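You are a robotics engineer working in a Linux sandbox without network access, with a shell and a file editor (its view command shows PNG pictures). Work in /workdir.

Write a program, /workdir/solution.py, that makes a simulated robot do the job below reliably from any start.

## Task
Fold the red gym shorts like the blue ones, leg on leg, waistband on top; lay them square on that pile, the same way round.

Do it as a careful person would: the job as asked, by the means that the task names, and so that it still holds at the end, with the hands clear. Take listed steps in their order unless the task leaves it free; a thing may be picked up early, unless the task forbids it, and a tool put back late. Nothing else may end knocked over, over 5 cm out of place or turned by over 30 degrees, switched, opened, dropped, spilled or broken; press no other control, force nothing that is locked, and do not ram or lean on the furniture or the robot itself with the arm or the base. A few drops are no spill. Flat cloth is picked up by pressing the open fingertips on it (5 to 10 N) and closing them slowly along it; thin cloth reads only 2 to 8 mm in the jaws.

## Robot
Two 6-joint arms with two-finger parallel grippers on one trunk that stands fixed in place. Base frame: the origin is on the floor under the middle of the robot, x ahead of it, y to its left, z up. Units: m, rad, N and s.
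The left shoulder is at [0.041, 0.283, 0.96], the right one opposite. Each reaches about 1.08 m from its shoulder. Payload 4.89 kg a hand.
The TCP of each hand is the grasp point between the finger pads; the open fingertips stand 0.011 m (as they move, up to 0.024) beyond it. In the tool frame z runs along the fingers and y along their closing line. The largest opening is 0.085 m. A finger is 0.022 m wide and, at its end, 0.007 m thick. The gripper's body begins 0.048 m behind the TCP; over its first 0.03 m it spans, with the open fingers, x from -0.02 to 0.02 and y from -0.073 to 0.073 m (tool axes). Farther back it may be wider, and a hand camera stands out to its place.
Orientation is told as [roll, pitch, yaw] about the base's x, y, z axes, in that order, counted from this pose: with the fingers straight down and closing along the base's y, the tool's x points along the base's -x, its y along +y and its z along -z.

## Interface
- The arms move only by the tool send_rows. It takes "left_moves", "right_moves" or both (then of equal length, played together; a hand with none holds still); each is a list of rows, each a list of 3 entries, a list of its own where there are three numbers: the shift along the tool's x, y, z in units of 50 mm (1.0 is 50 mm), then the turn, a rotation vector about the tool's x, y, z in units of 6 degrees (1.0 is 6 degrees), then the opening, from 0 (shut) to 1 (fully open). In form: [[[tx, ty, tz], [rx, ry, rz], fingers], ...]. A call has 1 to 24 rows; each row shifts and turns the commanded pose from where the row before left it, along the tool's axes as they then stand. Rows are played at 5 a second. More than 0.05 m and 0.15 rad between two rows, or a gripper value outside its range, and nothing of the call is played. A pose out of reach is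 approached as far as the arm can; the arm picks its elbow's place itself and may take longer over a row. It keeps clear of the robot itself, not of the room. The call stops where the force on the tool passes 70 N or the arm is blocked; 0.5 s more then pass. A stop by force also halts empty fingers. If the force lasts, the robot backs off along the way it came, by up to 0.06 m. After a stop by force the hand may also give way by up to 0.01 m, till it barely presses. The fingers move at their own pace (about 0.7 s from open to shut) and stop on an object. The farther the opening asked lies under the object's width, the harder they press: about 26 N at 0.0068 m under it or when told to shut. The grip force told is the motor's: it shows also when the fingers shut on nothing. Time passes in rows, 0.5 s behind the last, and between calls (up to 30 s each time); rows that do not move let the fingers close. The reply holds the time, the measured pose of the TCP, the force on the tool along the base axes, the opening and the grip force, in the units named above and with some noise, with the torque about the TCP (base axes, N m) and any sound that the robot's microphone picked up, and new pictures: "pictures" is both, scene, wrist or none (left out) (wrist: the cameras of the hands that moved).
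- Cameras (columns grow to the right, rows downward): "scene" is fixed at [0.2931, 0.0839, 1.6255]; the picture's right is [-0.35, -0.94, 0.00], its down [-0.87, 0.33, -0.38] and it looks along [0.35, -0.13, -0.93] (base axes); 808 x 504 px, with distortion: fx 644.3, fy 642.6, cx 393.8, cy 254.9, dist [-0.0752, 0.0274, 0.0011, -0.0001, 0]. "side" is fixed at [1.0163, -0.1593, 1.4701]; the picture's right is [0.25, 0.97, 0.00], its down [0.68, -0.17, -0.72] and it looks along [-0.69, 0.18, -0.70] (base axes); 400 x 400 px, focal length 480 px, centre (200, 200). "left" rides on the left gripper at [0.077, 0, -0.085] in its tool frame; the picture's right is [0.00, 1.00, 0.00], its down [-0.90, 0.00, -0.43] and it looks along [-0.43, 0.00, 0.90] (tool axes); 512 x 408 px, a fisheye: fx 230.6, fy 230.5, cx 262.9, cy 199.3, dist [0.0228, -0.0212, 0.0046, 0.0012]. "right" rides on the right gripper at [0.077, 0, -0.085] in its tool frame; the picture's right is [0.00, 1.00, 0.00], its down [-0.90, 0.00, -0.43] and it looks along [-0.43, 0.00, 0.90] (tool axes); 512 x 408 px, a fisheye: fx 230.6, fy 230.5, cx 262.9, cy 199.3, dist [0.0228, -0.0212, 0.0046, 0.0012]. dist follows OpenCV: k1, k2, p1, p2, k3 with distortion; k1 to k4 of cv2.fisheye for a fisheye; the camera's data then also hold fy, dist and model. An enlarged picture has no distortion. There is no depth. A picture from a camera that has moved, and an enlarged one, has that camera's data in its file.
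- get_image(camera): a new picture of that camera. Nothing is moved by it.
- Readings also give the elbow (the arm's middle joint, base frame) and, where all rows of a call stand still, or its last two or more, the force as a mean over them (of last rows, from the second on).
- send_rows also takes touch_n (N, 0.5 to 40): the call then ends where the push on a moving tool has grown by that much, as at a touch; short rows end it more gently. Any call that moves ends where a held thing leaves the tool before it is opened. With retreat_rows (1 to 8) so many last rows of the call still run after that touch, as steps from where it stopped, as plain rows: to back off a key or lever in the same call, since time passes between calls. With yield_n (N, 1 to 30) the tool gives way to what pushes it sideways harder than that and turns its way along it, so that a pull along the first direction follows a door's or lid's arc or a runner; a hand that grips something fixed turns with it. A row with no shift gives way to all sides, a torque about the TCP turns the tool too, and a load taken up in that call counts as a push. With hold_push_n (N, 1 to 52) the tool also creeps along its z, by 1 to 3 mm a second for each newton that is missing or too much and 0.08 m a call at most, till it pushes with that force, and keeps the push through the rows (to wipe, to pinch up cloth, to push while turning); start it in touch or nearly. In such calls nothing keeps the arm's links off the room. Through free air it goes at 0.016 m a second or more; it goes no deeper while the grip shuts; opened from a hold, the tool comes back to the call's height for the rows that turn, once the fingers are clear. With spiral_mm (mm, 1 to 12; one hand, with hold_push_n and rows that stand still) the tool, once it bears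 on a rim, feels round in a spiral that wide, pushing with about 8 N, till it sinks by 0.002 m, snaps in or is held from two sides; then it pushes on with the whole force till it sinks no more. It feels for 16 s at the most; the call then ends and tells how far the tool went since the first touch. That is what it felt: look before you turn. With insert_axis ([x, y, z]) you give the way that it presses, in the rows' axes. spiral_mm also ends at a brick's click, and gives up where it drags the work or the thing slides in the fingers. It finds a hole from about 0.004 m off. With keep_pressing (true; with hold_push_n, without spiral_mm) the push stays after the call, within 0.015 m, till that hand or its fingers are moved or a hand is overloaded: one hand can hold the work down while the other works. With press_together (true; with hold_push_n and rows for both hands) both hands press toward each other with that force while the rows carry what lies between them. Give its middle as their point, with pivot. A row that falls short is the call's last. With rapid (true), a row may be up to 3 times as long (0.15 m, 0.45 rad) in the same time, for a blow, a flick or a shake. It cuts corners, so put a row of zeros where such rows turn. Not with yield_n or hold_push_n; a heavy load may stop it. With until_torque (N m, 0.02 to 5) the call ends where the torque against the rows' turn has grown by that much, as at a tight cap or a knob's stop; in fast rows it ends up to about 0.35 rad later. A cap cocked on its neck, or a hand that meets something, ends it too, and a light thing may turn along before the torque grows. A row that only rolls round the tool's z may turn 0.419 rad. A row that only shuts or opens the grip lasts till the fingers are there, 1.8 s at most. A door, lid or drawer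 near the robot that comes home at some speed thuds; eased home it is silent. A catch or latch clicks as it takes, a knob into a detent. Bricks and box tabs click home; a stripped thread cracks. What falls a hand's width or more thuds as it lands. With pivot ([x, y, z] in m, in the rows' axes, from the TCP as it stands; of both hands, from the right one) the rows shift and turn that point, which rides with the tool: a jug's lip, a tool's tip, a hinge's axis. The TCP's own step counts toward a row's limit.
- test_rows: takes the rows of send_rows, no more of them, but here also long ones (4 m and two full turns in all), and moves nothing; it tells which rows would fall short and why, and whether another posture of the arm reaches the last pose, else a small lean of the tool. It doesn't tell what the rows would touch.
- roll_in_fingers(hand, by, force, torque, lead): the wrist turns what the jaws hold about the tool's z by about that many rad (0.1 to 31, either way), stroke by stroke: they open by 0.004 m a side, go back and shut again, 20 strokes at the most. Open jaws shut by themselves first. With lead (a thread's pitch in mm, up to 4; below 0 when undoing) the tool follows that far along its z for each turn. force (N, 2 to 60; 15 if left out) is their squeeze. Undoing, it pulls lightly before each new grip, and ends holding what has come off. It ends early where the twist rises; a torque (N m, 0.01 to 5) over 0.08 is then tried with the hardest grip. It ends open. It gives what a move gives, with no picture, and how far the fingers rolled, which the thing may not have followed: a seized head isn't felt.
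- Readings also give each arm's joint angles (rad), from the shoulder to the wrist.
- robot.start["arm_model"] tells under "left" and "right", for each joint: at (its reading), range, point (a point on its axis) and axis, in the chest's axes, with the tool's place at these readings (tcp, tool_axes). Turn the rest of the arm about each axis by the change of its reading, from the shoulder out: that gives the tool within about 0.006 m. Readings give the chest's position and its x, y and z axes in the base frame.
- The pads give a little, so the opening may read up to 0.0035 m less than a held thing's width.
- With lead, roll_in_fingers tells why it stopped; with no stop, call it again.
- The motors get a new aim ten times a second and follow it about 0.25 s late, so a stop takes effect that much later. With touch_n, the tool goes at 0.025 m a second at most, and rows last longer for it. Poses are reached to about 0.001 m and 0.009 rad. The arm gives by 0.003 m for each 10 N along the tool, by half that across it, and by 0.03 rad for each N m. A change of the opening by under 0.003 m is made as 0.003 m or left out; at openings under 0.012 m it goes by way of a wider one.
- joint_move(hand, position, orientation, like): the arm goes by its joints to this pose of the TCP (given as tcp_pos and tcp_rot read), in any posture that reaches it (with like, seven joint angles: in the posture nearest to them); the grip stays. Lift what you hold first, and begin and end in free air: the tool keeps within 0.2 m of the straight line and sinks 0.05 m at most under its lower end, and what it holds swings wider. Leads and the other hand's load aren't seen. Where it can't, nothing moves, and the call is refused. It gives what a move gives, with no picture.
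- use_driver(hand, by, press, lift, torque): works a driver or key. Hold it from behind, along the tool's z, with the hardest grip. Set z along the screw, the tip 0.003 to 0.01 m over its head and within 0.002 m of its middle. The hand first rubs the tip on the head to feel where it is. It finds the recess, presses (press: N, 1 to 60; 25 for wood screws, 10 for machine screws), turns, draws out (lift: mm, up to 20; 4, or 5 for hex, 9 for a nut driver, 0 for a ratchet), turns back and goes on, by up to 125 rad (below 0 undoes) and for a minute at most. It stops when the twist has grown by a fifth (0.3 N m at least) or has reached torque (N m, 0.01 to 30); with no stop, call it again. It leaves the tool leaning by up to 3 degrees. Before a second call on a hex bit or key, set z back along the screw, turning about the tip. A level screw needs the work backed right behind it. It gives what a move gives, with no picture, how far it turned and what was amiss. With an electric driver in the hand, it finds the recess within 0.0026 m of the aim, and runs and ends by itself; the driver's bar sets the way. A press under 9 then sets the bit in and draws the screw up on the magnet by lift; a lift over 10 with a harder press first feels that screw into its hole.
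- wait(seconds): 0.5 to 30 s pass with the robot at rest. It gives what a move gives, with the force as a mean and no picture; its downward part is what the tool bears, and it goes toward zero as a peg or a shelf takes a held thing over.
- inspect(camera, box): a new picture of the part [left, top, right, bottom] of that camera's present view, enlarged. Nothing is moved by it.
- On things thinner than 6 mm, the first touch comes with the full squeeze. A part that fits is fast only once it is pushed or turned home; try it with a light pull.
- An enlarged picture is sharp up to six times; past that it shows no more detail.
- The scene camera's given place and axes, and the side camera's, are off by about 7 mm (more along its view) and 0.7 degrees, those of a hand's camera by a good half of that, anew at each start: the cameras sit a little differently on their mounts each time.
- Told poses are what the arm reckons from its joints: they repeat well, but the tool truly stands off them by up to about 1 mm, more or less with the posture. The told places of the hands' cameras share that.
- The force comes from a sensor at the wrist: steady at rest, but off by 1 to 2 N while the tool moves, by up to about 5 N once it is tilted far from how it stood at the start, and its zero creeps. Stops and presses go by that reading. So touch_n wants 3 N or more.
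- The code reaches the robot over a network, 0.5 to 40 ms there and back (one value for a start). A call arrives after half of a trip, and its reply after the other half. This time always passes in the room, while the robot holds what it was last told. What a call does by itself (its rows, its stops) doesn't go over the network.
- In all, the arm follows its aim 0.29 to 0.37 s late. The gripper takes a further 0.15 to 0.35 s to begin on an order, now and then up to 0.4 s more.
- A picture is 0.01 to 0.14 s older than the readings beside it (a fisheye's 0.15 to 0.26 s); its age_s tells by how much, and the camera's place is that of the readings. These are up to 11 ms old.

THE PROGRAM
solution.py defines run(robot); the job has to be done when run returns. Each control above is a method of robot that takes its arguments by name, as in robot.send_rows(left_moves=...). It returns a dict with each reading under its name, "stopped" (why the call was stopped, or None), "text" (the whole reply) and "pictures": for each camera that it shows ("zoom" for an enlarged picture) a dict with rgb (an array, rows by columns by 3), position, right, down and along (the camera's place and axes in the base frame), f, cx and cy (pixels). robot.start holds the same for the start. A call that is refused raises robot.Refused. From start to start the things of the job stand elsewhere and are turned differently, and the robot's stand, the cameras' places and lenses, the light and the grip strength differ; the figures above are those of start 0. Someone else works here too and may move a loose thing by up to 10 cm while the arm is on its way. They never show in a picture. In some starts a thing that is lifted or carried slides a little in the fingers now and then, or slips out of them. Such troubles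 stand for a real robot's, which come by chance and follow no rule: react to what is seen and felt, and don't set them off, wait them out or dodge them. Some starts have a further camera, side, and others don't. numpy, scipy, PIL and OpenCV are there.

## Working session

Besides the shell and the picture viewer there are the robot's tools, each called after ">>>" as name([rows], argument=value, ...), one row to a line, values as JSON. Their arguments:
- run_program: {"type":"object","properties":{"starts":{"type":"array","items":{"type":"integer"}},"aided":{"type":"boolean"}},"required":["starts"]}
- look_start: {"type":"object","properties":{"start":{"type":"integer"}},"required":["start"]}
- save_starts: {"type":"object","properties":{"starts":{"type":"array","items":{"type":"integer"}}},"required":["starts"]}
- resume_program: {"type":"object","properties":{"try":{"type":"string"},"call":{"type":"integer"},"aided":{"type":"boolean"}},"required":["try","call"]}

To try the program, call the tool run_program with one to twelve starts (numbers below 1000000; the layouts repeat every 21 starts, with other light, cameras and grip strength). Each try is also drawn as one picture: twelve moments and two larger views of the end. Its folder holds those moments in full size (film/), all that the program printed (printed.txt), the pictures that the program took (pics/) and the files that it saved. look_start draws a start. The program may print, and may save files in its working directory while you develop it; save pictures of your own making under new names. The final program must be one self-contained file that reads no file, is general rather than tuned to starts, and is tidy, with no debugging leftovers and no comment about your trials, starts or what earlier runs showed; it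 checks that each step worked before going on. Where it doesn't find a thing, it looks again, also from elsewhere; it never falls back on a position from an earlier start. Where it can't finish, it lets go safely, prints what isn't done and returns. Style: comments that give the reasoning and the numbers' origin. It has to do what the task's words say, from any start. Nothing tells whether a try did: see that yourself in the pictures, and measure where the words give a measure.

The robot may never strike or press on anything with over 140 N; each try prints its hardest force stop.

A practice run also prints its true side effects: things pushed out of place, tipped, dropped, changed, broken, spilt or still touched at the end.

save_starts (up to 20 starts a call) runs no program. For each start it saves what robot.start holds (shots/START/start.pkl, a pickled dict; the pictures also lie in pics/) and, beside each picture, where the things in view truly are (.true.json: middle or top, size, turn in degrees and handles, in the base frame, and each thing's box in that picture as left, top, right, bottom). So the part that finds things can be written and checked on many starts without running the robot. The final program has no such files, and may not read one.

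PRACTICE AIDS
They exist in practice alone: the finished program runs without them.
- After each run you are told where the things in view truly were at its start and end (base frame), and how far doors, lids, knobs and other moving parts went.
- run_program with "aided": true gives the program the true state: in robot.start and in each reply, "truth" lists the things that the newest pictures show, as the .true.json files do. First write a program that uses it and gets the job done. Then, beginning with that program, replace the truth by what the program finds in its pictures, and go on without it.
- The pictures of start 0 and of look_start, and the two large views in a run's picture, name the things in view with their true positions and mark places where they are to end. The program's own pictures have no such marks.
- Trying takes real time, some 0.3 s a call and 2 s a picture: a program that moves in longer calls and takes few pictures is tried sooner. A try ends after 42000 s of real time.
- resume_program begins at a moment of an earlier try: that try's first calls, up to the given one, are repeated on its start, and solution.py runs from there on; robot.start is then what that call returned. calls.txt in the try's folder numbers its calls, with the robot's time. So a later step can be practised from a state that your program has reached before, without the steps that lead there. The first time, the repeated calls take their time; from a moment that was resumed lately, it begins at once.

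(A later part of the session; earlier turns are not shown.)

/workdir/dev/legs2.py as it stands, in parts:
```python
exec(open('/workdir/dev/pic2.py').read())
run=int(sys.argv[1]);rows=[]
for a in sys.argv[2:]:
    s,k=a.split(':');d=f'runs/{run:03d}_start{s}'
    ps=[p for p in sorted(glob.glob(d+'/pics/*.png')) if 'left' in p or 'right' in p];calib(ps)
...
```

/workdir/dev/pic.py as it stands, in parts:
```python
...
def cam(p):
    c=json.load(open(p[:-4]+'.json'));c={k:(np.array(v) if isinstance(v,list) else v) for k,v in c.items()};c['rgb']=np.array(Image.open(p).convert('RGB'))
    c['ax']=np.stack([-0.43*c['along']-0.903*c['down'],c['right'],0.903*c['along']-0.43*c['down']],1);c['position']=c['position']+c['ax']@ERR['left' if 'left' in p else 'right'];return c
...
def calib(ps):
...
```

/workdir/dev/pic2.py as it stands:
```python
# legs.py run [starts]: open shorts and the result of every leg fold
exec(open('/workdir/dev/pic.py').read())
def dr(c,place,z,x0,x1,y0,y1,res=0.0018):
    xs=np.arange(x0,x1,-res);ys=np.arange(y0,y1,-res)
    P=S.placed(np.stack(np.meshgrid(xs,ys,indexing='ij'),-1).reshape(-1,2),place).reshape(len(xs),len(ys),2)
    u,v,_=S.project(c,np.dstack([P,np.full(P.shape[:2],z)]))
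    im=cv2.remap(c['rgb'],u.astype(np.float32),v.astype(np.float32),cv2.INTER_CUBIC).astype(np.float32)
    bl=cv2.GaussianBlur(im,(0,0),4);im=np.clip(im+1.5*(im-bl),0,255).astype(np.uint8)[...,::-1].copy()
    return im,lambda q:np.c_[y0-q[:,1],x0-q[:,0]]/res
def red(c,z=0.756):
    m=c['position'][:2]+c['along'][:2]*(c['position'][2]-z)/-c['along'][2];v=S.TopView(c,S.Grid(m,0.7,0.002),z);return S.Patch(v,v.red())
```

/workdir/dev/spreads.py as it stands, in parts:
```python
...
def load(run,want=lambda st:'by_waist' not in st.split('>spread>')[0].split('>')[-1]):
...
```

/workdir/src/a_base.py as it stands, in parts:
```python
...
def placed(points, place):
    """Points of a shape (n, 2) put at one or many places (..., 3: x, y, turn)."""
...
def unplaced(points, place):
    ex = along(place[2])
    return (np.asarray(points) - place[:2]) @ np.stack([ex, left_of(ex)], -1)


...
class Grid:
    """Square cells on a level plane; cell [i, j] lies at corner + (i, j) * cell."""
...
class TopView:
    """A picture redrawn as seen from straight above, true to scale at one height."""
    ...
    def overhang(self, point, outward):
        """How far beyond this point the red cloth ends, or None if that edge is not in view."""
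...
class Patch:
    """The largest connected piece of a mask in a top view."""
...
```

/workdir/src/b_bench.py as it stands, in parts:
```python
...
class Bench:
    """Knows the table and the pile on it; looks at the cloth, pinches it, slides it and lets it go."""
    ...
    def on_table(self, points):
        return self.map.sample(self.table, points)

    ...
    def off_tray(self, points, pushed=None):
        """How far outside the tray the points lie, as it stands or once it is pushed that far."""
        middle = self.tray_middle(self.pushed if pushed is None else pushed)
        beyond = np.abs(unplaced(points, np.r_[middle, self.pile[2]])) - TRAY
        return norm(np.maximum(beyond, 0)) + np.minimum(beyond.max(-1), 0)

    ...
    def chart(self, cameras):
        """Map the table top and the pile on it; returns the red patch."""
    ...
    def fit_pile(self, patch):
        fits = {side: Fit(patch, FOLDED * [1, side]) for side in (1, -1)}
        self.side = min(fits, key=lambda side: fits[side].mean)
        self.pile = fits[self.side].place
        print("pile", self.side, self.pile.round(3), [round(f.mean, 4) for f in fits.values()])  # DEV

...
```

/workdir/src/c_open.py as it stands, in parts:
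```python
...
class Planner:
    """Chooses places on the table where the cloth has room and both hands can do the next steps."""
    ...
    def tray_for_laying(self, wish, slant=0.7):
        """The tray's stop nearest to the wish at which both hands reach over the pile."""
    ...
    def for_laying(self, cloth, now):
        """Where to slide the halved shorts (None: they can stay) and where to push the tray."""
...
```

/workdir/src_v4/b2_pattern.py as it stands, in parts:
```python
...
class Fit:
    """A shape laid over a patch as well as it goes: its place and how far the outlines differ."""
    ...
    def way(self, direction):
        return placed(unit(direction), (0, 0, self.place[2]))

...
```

View /tmp/a.png

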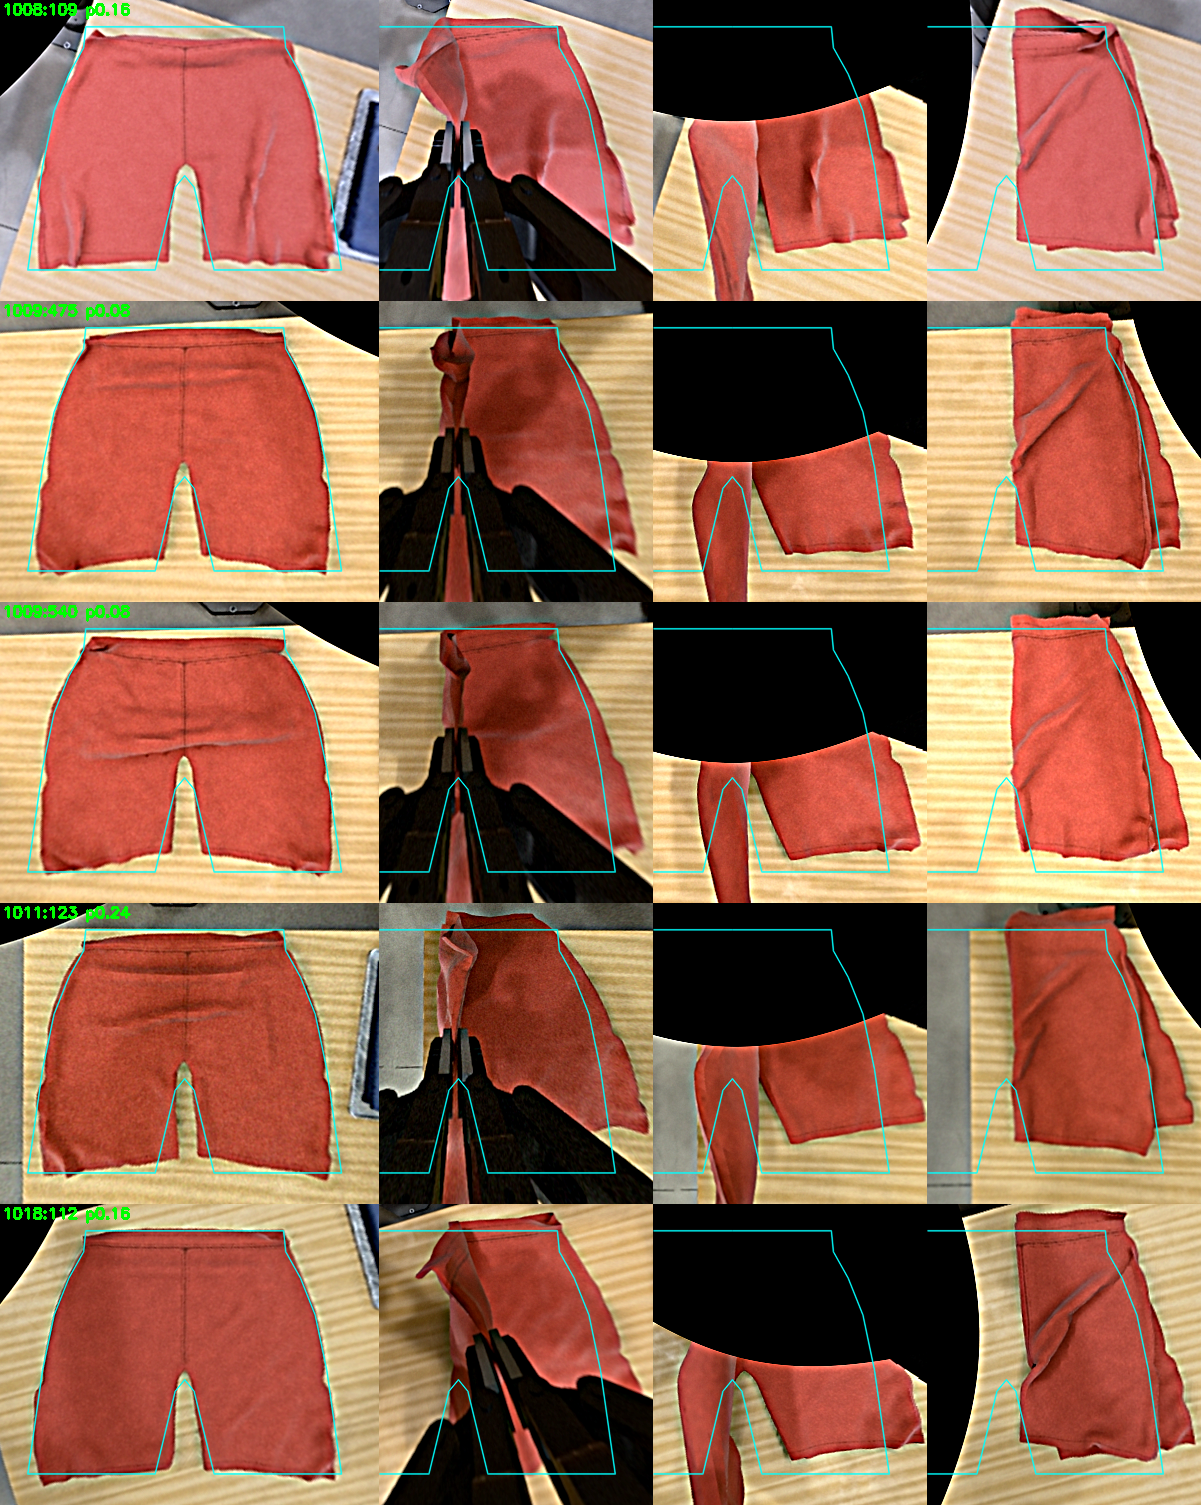

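```bash
cd /workdir; cat > dev/legs3.py <<'EOF'
exec(open('/workdir/dev/pic2.py').read())
import pickle
run=int(sys.argv[1]);out=[]
for d in sorted(glob.glob(f'runs/{run:03d}_start*')):
    ps=[p for p in sorted(glob.glob(d+'/pics/*.png')) if 'left' in p or 'right' in p];calib(ps)
    n=[int(p.split('/')[-1].split('_')[0]) for p in ps]
    for i in range(5,len(ps)-2):
        if n[i+1]==n[i]+1:
            cs=[cam(p) for p in ps[i-1:i+3]];o=S.Fit(red(cs[0],0.754),S.OPEN)
            tips=[c['position']+c['ax']@[-0.077,0,0.109] for c in cs[1:3]]
            own=S.unplaced(np.array(tips)[:,:2],o.place);pull=round(own[:,1].mean()/0.08)*0.08;pl=np.r_[S.placed((0,pull),o.place),o.place[2]]
            g=S.Grid(S.placed((-S.LENGTH/2,-S.HIP),pl),0.35,0.002);vs=[S.TopView(c,g,0.754) for c in cs[1:3]]
            f=lambda x:None if x is None else round(x*1000)
            print(d[-4:],n[i+2],pull,[[f(v.overhang(sp,o.way((0,-1)))) for v in vs] for sp in S.placed(S.SEAM_GRIPS*[1,-1],pl)],[f(v.overhang(S.placed((0,-0.138),pl),o.way((1,0)))) for v in vs],[p[-9:-4] for p in ps[i:i+2]],'place',pl.round(2))
            out.append((d[-4:]+':'+str(n[i+2]),cs,o.place,pl))
pickle.dump(out,open(f'/tmp/legs{run}.pkl','wb'))
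EOF
python3 dev/legs3.py 22
cat > /tmp/z.py <<'EOF'
exec(open('/workdir/dev/pic2.py').read())
import pickle
ims=[]
for name,cs,op,pl in pickle.load(open('/tmp/legs22.pkl','rb')):
    if name in sys.argv:
        im,_=dr(cs[3],pl,0.758,0.06,-0.5,-0.1,-0.37,0.0009);cv2.putText(im,name,(2,14),0,0.5,(0,255,0),2);ims.append(im)
cv2.imwrite('/tmp/a.png',np.hstack(ims))
EOF
python3 /tmp/z.py 1009:633 1009:374 1016:417 1016:312 1018:171
```

```text
1008 109 0.16 [[22, None], [None, None]] [11, None] ['_left', 'right'] place [0.41 0.02 2.69]
1008 177 0.16 [[10, None], [None, 40]] [18, None] ['_left', 'right'] place [0.42 0.02 2.62]
1009 183 0.08 [[8, None], [None, 36]] [14, None] ['_left', 'right'] place [ 0.53 -0.18  3.27]
1009 374 0.08 [[4, None], [None, 33]] [3, None] ['_left', 'right'] place [ 0.53 -0.18  3.24]
1009 475 0.08 [[14, None], [None, None]] [19, None] ['_left', 'right'] place [ 0.53 -0.19  3.25]
1009 540 0.08 [[15, None], [None, None]] [12, None] ['_left', 'right'] place [ 0.52 -0.18  3.27]
1009 633 0.08 [[-2, None], [None, 34]] [4, None] ['_left', 'right'] place [ 0.54 -0.18  3.31]
1010 127 0.24 [[-3, None], [None, None]] [8, None] ['_left', 'right'] place [0.49 0.49 1.94]
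1010 336 0.24 [[6, None], [None, None]] [26, None] ['_left', 'right'] place [0.47 0.49 1.95]
1010 594 0.24 [[-9, None], [None, None]] [13, None] ['_left', 'right'] place [0.47 0.48 1.98]
1011 123 0.24 [[28, None], [None, None]] [29, None] ['_left', 'right'] place [ 0.51 -0.19  3.11]
1011 196 0.24 [[8, None], [None, None]] [32, None] ['_left', 'right'] place [ 0.52 -0.2   3.13]
1012 151 0.0 [[-6, None], [None, 6]] [-3, None] ['_left', 'right'] place [ 0.48 -0.18  3.16]
1013 147 0.0 [[-9, None], [None, -1]] [-9, None] ['_left', 'right'] place [0.75 0.08 1.59]
1014 110 0.24 [[2, None], [None, 35]] [13, None] ['_left', 'right'] place [ 0.55 -0.2   3.13]
1015 233 0.0 [[-10, None], [None, 17]] [-7, None] ['right', '_left'] place [ 0.7  -0.2   4.81]
1016 312 0.0 [[-14, None], [None, 5]] [-10, None] ['right', '_left'] place [0.46 0.18 3.15]
1016 417 0.0 [[-15, None], [None, 2]] [-9, None] ['right', '_left'] place [0.45 0.19 3.13]
1017 114 0.16 [[-7, None], [None, 38]] [-6, None] ['_left', 'right'] place [0.54 0.5  1.86]
1018 112 0.16 [[34, None], [None, None]] [29, None] ['right', '_left'] place [0.47 0.13 2.75]
1018 171 0.16 [[None, None], [None, 42]] [-2, None] ['right', '_left'] place [0.47 0.15 2.75]
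1019 123 0.0 [[-3, None], [None, 5]] [-9, None] ['_left', 'right'] place [0.65 0.32 1.71]
```

View /tmp/a.png

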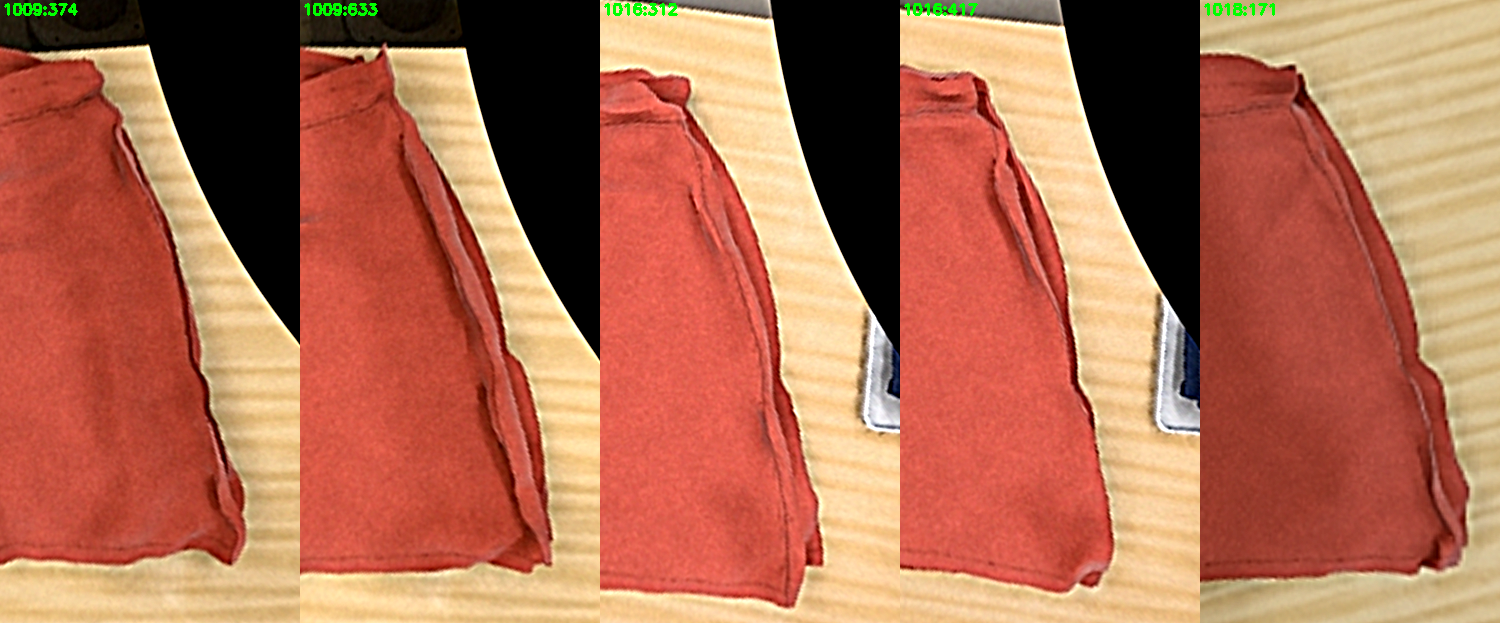

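```bash
cd /workdir; cat runs/022_start1010/printed.txt; cat > dev/seq.py <<'EOF'
# seq.py run start first last: every hand picture as a base-frame top view
exec(open('/workdir/dev/pic2.py').read())
run,s,a,b=map(int,sys.argv[1:5]);d=f'runs/{run:03d}_start{s}'
ps=[p for p in sorted(glob.glob(d+'/pics/*.png')) if 'left' in p or 'right' in p];calib(ps);ims=[]
y0=float(sys.argv[5]) if len(sys.argv)>5 else 1.0
for p in ps:
    k=int(p.split('/')[-1].split('_')[0])
    if a<=k<=b:
        im,_=dr(cam(p),np.zeros(3),0.756,1.3,0.25,y0,y0-1.4,0.006);cv2.putText(im,p.split('/')[-1][:5],(2,14),0,0.5,(0,255,0),2);ims.append(im)
k=6
ims+=[ims[0]*0]*(-len(ims)%k)
cv2.imwrite('/tmp/a.png',np.vstack([np.hstack(ims[i:i+k]) for i in range(0,len(ims),k)]))
EOF
python3 dev/seq.py 22 1010 105 480 1.15
```

```text
Going back a step: the shorts do not lie square on the pile.
Going back a step: the hands did not get to their goal.
Going back a step: the shorts lie in the tray's way.
Going back a step: the shorts lie in the tray's way.
Going back a step: the cloth slipped out of the fingers.
Going back a step: the hands did not get to their goal.
The shorts lie folded on the pile, each edge within 15 mm of the pile's.
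```

View /tmp/a.png

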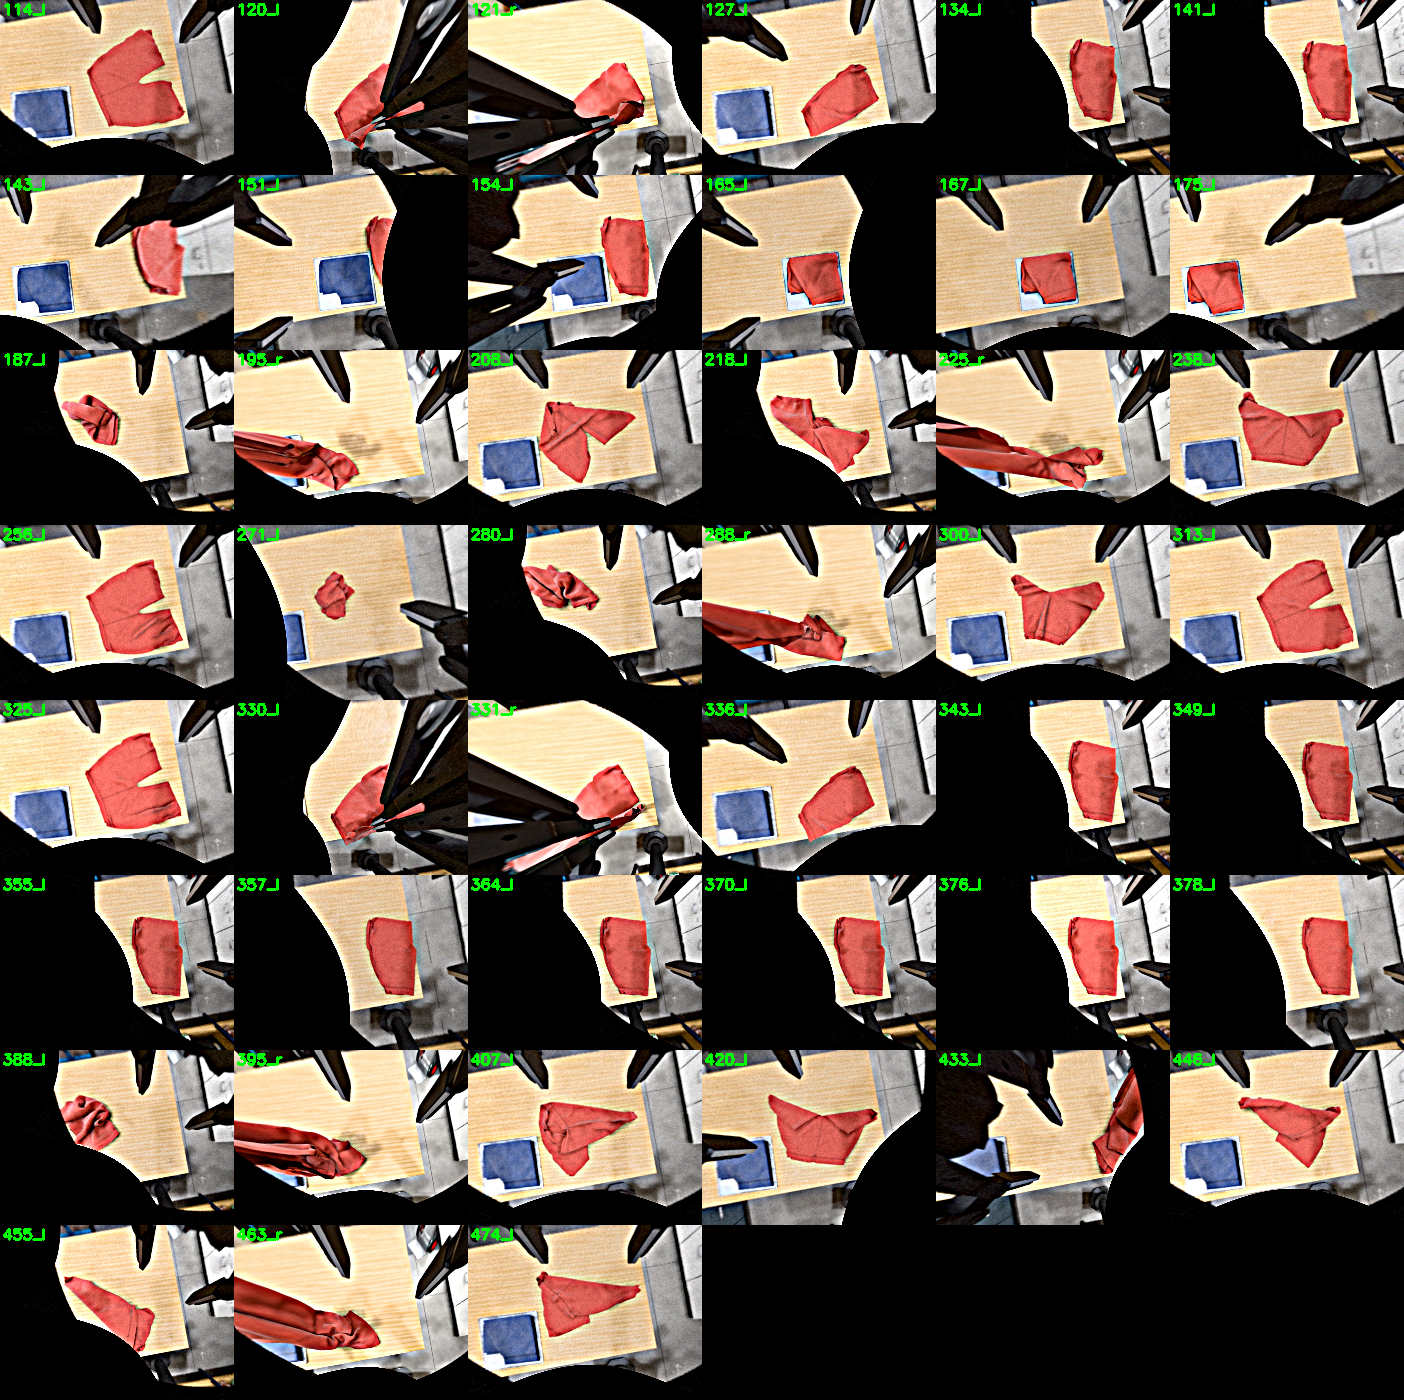

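```bash
cd /workdir; cat dev/fake.py; cat dev/all.sh build.sh final.sh dev/ed.py; ls dev; cat dev/e7.py 2>/dev/null; sed -n 205,225p runs/022_start1010/calls.txt
```

```text
"""Kinematic stand-in for the robot: the cloth is drawn wherever the program expects it. Catches crashes and bad rows."""
import pickle,numpy as np,cv2,sys,os,time,traceback
from scipy.spatial.transform import Rotation as Ro
M=pickle.load(open('/workdir/dev/maps.pkl','rb'))
class Fake:
    class Refused(Exception):pass
    def __init__(s,i,G):
        s.G=G;S=pickle.load(open('/workdir/runs/009_start10/my/start.pkl','rb'));s.start=dict(S);s.m=M[i]
        s.grid=G['Grid']((0.8,0),(0.8,1.5),0.002);s.red=s.m['heap'];s.band=None;s.blue=s.m['goal'].copy();s.redz=0.754
        s.p={h:np.array(S[h+'_tcp_pos']) for h in G['HANDS']};s.R={h:Ro.from_euler('xyz',S[h+'_tcp_rot']).as_matrix()@G['FINGERS_DOWN'] for h in s.p}
        s.w={h:0.085 for h in s.p};s.t=0;s.n=0
        s.cam={h:{k:((S['pictures'][h][k]-(s.p[h] if k=='position' else 0))@s.R[h]) for k in('position','right','down','along')} for h in s.p}
        s.body=G['Body'](s);J,B=G['Job'],G['Bench']
        for C,n in ((J,'look'),(B,'push_tray')):
            if not hasattr(C,'_'+n): setattr(C,'_'+n,getattr(C,n))
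        def look(j,points,margin=0.05,height=0.004):
            P=np.array(points)
            if P.ndim==2 and (len(P)<30 or height>0.01):
                s.red=P;s.redz=0.75+height;s.band=None
                if len(P)==4:
                    s.n+=1
                    if s.n==1: s.red=np.array([P[0],P[1],P[2]*.6+P[3]*.4,P[2]*.5+P[3]*.5])
                    else: s.red=np.array([P[0],(P[0]+P[1])*.43+(P[2]+P[3])*.07,P[1],P[2]*.8+P[1]*.13+P[0]*.07,P[3]*.8+P[0]*.13+P[1]*.07])
            return J._look(j,points,margin,height)
        def push(b,pushed):
            old=b.pile.copy();B._push_tray(b,pushed);s.blue+=b.pile-old;print('push',round(pushed,3),'cloth off tray',b.off_tray(s.red).min().round(3))
        J.look=look;B.push_tray=push
    def reply(s,st=None,pics={}):
        o=dict(stopped=st,text='t:',t=round(s.t,1),pictures=pics,truth=s.start['truth'])
        for h in s.p:
            o[h+'_tcp_pos']=s.p[h].round(4).tolist();o[h+'_tcp_rot']=Ro.from_matrix(s.R[h]@s.G['FINGERS_DOWN']).as_euler('xyz').round(3).tolist()
            o[h+'_grip_width']=round(s.w[h],4);o[h+'_contact_force']=[0,0,0]
        return o
    def send_rows(s,**k):
        hs=[h for h in s.p if h+'_moves' in k];n=len(k[hs[0]+'_moves']);assert 1<=n<=24 and all(len(k[h+'_moves'])==n for h in hs)
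        m=3 if k.get('rapid') else 1;s.t+=0.5+n/5;worst=1;gap=1;low=1
        assert not(k.get('rapid') and k.get('hold_push_n'))
        for i in range(n):
            for h in hs:
                t,r,g=k[h+'_moves'][i];t=np.array(t)*.05;r=np.radians(r)*6
                assert np.linalg.norm(t)<=.05*m and np.linalg.norm(r)<=.15*m and 0<=g<=1,(t,r,g)
                s.p[h]=s.p[h]+s.R[h]@t;s.R[h]=s.R[h]@Ro.from_rotvec(r).as_matrix();s.w[h]=g*.085 if g>0 else (.006 if k.get('hold_push_n') or s.w[h]==.006 else 0)
                if k.get('touch_n')==5 and len(hs)==1 and s.p[h][2]<0.772: s.p[h][2]=0.772;return s.reply('touch')
            s.body.reading=s.reply();P={h:s.body.pose(h) for h in s.p}
            low=min(low,*[min(P[h][2]+s.G['shorter'](s.w[h]),(s.body.arm[h].balls(P[h])[:,2]-s.G['Arm'].RADII)[[13,15,16,17]].min())-0.75 for h in hs])
            worst=min(worst,*[s.body.arm[h].slack(P[h]) for h in hs]);gap=min(gap,s.body.gap(**P))
        st='>'.join(x.name for x in traceback.extract_stack() if x.filename.endswith('solution.py') and x.name not in('run','send','move','main','do','step','f'))
        if worst<-0.006 or gap<0.03 or low<0: print('WARN slack %.3f gap %.3f low %.3f'%(worst,gap,low),st)
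        if st.endswith('pinch') and k.get('hold_push_n'):
            q=[(round(float(np.linalg.norm(P[h][4:])),2),round(float(s.R[h][2,1]),2)) for h in hs]
            if max(a for a,b in q)>0.3 or max(abs(b) for a,b in q)>0.03: print('slant,unlevel',q,st)
        return s.reply()
    def get_image(s,camera):
        if camera not in s.p: return s.reply()
        h=camera;c=dict(s.start['pictures'][h]);G=s.G
        for k,v in s.cam[h].items(): c[k]=s.R[h]@v+(s.p[h] if k=='position' else 0)
        v,u=np.indices((408,512));x=(u-c['cx'])/c['f'];y=(v-c['cy'])/c['fy'];td=np.hypot(x,y)+1e-9;th=td.copy();k=c['dist']
        for _ in range(4): a=th*th;th=td/(1+a*(k[0]+a*(k[1]+a*(k[2]+a*k[3]))))
        d=(np.sin(th)*x/td)[...,None]*c['right']+(np.sin(th)*y/td)[...,None]*c['down']+np.cos(th)[...,None]*c['along']
        im=np.full((408,512,3),110,np.uint8)
        L=[(s.m['table'],.75,(225,190,130)),(G['placed'](G['FOLDED']*[1,-1],s.blue),.786,(45,60,105)),(s.red,s.redz,(190,65,55))]
        if s.band is not None:
            n=0.0025*G['left_of'](G['unit'](s.band[1]-s.band[0]));L.append((np.vstack([s.band+n,s.band[::-1]-n]),s.redz,(160,55,46)))
        for poly,z,col in L:
            P=c['position'][:2]+d[...,:2]*((c['position'][2]-z)/np.maximum(-d[...,2],.01))[...,None]
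            q=((P-s.grid.corner)/s.grid.cell).astype(np.float32)
            im[cv2.remap(s.grid.filled(poly).astype(np.uint8),q[...,1],q[...,0],0)>0]=col
        c['rgb']=im
        return s.reply(pics={h:c})
if __name__=='__main__':
    os.makedirs('/tmp/fk%d'%os.getpid(),exist_ok=True);os.chdir('/tmp/fk%d'%os.getpid())
    G={};exec(compile(open('/workdir/solution.py').read(),'solution.py','exec'),G)
    for i in map(int,sys.argv[1:]):
        t=time.time();G['run'](Fake(i,G));print('==',i,round(time.time()-t,1),flush=True);os.system("grep -v '^#\\|TRUE%s' log.txt; grep '^#.* t=' log.txt|tail -1|cut -c1-20"%os.environ.get('HIDE',''))
#!/bin/sh
export HIDE='\|calibrate\|^pile\|variant\|^span\|^seen\|STEP\|flipped'"$H"
python dev/fake.py 0 1 2 3 5 6 7 8 9 > /tmp/f1.txt 2>&1 &
python dev/fake.py 10 11 13 14 15 16 17 18 19 20 > /tmp/f2.txt 2>&1; wait
cat /tmp/f1.txt /tmp/f2.txt | awk '/^==/{delete seen; n=0} /^spread plan/{n++; if(n<=3) next} !seen[$0]++' | sed 's/array//g' | cut -c1-${1:-200}
#!/bin/sh
cat src/a_base.py src/b2_pattern.py src/b_bench.py src/c_open.py dev/rec.py dev/$1.py > solution.py
#!/bin/sh
cat src/0_head.py src/a_base.py src/b2_pattern.py src/b_bench.py src/c_open.py src/d_run.py | grep -v '# DEV$' > solution.py
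def sub(path,old,new):
    s=open(path).read(); assert s.count(old)==1,(path,s.count(old),old[:60]); open(path,'w').write(s.replace(old,new))
def between(path,a,b,new):
    s=open(path).read(); i=s.index(a); j=s.index(b,i) if b else len(s); open(path,'w').write(s[:i]+new+s[j:])
A,P,B,C=('/workdir/src/'+n for n in ('a_base.py','b2_pattern.py','b_bench.py','c_open.py'))
all.sh
band.py
e1.py
e2.py
e3.py
e4.py
e5.py
e6.py
e7.py
ed.py
ends.py
ev.sh
fake.py
feas.py
fitsheet.py
geo.py
legs.py
legs2.py
legs3.py
lg.sh
lib0.py
maps.pkl
maps.py
mont.py
opens.py
pic.py
pic2.py
plans.py
rec.py
res.py
seq.py
sheet.py
spreads.py
t1.py
t2.py
t3.py
t3b.py
tops.py
try.py
tuck.py
x1.py
x2.py
x3.py
x4.py
y1.py

FAKE='fk' in os.getcwd()
PATIENCE=260 if FAKE else 400
def main(robot):
    j=Job(robot)
    try: j.do()
    except Failed as e: print('FAILED',e)
    j.tidy_up()
    pickle.dump(dict(mount=j.bench.mount_error,pile=j.bench.pile,top=j.bench.top,table=j.bench.table),open('my/bench.pkl','wb'))
205 515.1 s send_rows
206 522.9 s send_rows
207 529.0 s send_rows
208 530.4 s send_rows
209 532.2 s send_rows
210 534.9 s send_rows
211 536.9 s send_rows
212 538.4 s send_rows
213 540.1 s send_rows
214 543.9 s send_rows
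215 544.0 s get_image
216 552.0 s send_rows
217 554.8 s send_rows
218 563.0 s send_rows
219 566.9 s send_rows
220 568.3 s send_rows
221 569.5 s send_rows
222 573.0 s send_rows
223 576.2 s send_rows
224 579.8 s send_rows
225 581.2 s send_rows
```

```bash
cd /workdir; cat > /tmp/p2.py <<'EOF'
exec(open('/workdir/dev/pic2.py').read())
import pickle
d='runs/022_start1010'
ps=[p for p in sorted(glob.glob(d+'/pics/*.png')) if 'left' in p or 'right' in p];calib(ps)
P={int(p.split('/')[-1].split('_')[0]):p for p in ps}
class R: start=pickle.load(open('/workdir/runs/009_start10/my/start.pkl','rb'))
b=S.Bench(R);b.top=0.75;b.chart([cam(P[2]),cam(P[3])]);home=b.pile.copy()
def blue(k):
    c=cam(P[k]);v=S.TopView(c,S.Grid(c['position'][:2],0.6,0.002),0.786);return S.Patch(v,v.blue())
b.fit_pile(blue(143));b.pushed=S.unplaced(b.pile[:2],home)[1];print('home',home,'now',b.pile,b.pushed)
pl=S.Planner(b);print(np.sort(pl.tray_stops),pl.tray_for_laying(0),pl.tray_for_laying(0,0.95),pl.tray_for_laying(0,1.1))
for k in (127,134,141,336,343,349,355,370,594,600,601,602):
    if k not in P: continue
    r=red(cam(P[k]));f=S.Fit(r,S.HALF*[1,-1]);place,lay=pl.for_laying(r,f.place)
    print(k,f.place.round(3),'plan',None if place is None else place.round(3),lay,'gap',b.off_tray(r.outline,lay).min().round(3),'table',b.on_table(r.outline).min().round(3), '' if place is None else (b.off_tray(S.placed(S.HALF*[1,-1],place),lay).min().round(3),b.on_table(S.placed(S.HALF*[1,-1],place)).min().round(3)))
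EOF
python3 /tmp/p2.py; grep -n "DEV" src/*.py | cut -c1-220; cat dev/rec.py
```

```text
home [0.52133963 0.62098298 3.24102864] now [0.50473503 0.73002283 3.25815243] -0.11014960275971375
[-0.24 -0.22 -0.2  -0.18 -0.16 -0.14 -0.12 -0.1  -0.08 -0.06 -0.04 -0.02
  0.    0.02  0.04  0.06  0.08  0.1   0.12  0.14  0.16  0.18  0.2   0.22
  0.24  0.26  0.28  0.3   0.32  0.34  0.36  0.38  0.4   0.42  0.44  0.46
  0.48] 0.34 0.3 0.3
127 [0.476 0.493 1.992] plan [0.582 0.064 3.142] 0.3 gap -0.139 table 0.034 (np.float64(0.001), np.float64(-0.004))
134 [0.572 0.098 3.029] plan None 0.3 gap -0.008 table -0.013 
141 [0.577 0.07  3.109] plan None 0.3 gap -0.003 table -0.007 
336 [0.449 0.505 2.04 ] plan [0.582 0.064 3.142] 0.3 gap -0.136 table 0.01 (np.float64(0.001), np.float64(-0.004))
343 [0.57  0.093 3.043] plan [0.582 0.064 3.142] 0.3 gap -0.014 table -0.018 (np.float64(0.001), np.float64(-0.004))
349 [0.576 0.074 3.102] plan [0.582 0.064 3.142] 0.3 gap -0.011 table -0.012 (np.float64(0.001), np.float64(-0.004))
355 [0.578 0.07  3.114] plan [0.582 0.064 3.142] 0.3 gap -0.011 table -0.009 (np.float64(0.001), np.float64(-0.004))
370 [0.579 0.069 3.12 ] plan [0.582 0.064 3.142] 0.3 gap -0.01 table -0.008 (np.float64(0.001), np.float64(-0.004))
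594 [0.441 0.477 2.08 ] plan [0.582 0.064 3.142] 0.3 gap -0.153 table -0.005 (np.float64(0.001), np.float64(-0.004))
600 [0.573 0.092 3.047] plan None 0.3 gap -0.006 table -0.012 
602 [0.625 0.323 1.249] plan [0.558 0.064 3.142] 0.3 gap -0.015 table 0.053 (np.float64(-0.006), np.float64(0.004))
src/b_bench.py:199:            print("calibrate", hand, fit.x, np.abs(fit.fun).mean(), len(rim))  # DEV
src/b_bench.py:252:        print("pile", self.side, self.pile.round(3), [round(f.mean, 4) for f in fits.values()])  # DEV
src/c_open.py:77:        print("spread plan", place.round(3), round(least, 4), "room", self.bench.room(placed(shape, place), pushed).min().round(3))  # DEV
src/c_open.py:170:        print("lay plans", [(p if p is None else p.round(2), float(round(c, 4)), float(a)) for p, c, a in plans])  # DEV
src/c_open.py:205:                print("STEP", self.state, self.body.reading["t"])  # DEV
src/c_open.py:222:        print("seen", fit.place.round(3), np.round([fit.cover, fit.mean, fit.worst], 3))  # DEV
src/c_open.py:240:        print("waist", turned_in.round(3))  # DEV
src/c_open.py:285:            P = self.body.trace(ways); print("CLASH", [x.name for x in __import__("traceback").extract_stack()[-4:]], *[p[::6].round(2) for p in P.values()], len(P) == 2 and self.body.gap(**P)[::6].roun
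src/c_open.py:330:        print("span", self.span().round(3))  # DEV
src/c_open.py:472:        print("fold", hands, pull, slant, (unplaced(ends, place) * mirror - SEAM_GRIPS + [0, 0.03]).round(3).tolist())  # DEV
src/c_open.py:476:        print("seen half", half.place.round(3), np.round([half.cover, half.mean, half.worst], 3))  # DEV
src/c_open.py:511:        print("slid", half.place.round(3), np.round([half.cover, half.mean, half.worst], 3))  # DEV
src/c_open.py:585:        print("RES beyond fold,crotch,waist,seam", (beyond + 0.004).round(3), "turn", round(fit.place[2] - bench.pile[2], 3), np.round([fit.cover, fit.mean, fit.worst], 4), self.pile_shows())  # DEV


# ======== dev recorder (not part of the final program)
import os, pickle, sys, time, traceback
class Rec:
    def __init__(s, robot):
        s.r=robot; s.start=robot.start; s.Refused=robot.Refused; s.n=0; s.t0=time.time(); s.T=None; s.all={}
        os.makedirs('my',exist_ok=True); s.note(robot.start)
        pickle.dump(robot.start,open('my/start.pkl','wb'))
    def note(s,o):
        for t in o.get('truth',[]) or []:
            if t['name'].startswith('red'): s.T=t
    def __getattr__(s,name):
        def f(**k):
            s.n+=1
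            o=getattr(s.r,name)(**k); s.note(o)
            st='>'.join(x.name for x in traceback.extract_stack()[:-1] if x.filename.endswith('solution.py') and x.name not in('run','send','move','main','<listcomp>'))
            opt={a:b for a,b in k.items() if not a.endswith('_moves')}
            if name=='send_rows':
                hs=[h for h in HANDS if h+'_moves' in k]
                print(f"#{s.n} t={o['t']} w={time.time()-s.t0:.0f} {st} n={len(k[hs[0]+'_moves'])} {opt or ''}",*[f"{h[0]}{np.round(o[h+'_tcp_pos'],3).tolist()} F{o[h+'_contact_force']} M{o.get(h+'_moment')} w{o[h+'_grip_width']}" for h in hs],('STOP '+o['stopped'][:110]) if o['stopped'] else '')
                extra=[l for l in o['text'].split('\n') if not l.startswith(('t:','left_','right_','chest','left joints','right joints','stopped'))]
                if extra: print('    EXTRA',extra)
            else: print(f"#{s.n} {name} {st} {opt}")
            if o.get('pictures'):
                pickle.dump(dict(pictures=o['pictures'],truth=o.get('truth'),stack=st),open(f'my/{s.n:03d}.pkl','wb'))
            if name=='send_rows' and o.get('truth') and s.T: print('    TRUE',s.T['own_corners'],s.T['neck'],s.T['lies_open'],s.T['top_z'])
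            sys.stdout.flush()
            return o
        return f
def run(robot):
    keep=sys.stdout; sys.stdout=open('log.txt','w')
    try: main(Rec(robot))
    except Exception: traceback.print_exc(file=sys.stdout); print('CRASH',traceback.format_exc()[-300:],file=keep)
    finally: sys.stdout.flush(); sys.stdout=keep
START=int(os.getcwd().split('start')[-1].split('_')[0]) if 'start' in os.getcwd() else 0
```

```bash
cd /workdir; sed -n 196,216p runs/022_start1010/calls.txt | tr '\n' ';'; echo; grep -n get_image runs/022_start1010/calls.txt | awk '{print $1}' | cut -d: -f1 | tr '\n' ' '; echo; ls runs/022_start1010/pics | grep png | tail -n +5| cut -d_ -f1 | tr '\n' ' '; python3 dev/seq.py 22 1010 474 700 1.15; grep -l "did not get to" runs/0{19,20,21}*/log.txt runs/0{19,20,21}*/printed.txt
```

```text
196 487.7 s send_rows;197 491.1 s send_rows;198 491.1 s get_image;199 498.0 s send_rows;200 499.8 s send_rows;201 507.4 s send_rows;202 510.0 s send_rows;203 511.6 s send_rows;204 512.8 s send_rows;205 515.1 s send_rows;206 522.9 s send_rows;207 529.0 s send_rows;208 530.4 s send_rows;209 532.2 s send_rows;210 534.9 s send_rows;211 536.9 s send_rows;212 538.4 s send_rows;213 540.1 s send_rows;214 543.9 s send_rows;215 544.0 s get_image;216 552.0 s send_rows;
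2 3 9 11 13 15 17 19 21 23 25 27 29 36 38 47 54 65 77 89 94 95 100 106 112 114 121 123 133 135 142 153 160 171 180 187 198 215 228 237 244 255 267 278 283 284 289 295 301 307 309 315 321 327 329 338 345 356 368 381 393 402 409 420 432 446 455 462 473 482 489 500 512 524 529 530 535 541 543 550 552 562 569 
002 003 011 013 016 018 021 023 026 028 031 033 036 045 047 060 070 085 100 114 120 121 127 134 141 143 151 154 165 167 175 187 195 208 218 225 238 256 271 280 288 300 313 325 330 331 336 343 349 355 357 364 370 376 378 388 395 407 420 433 446 455 463 474 487 501 511 518 530 539 546 558 570 583 588 589 594 600 602 609 611 622 629 runs/019_start35/log.txt
```

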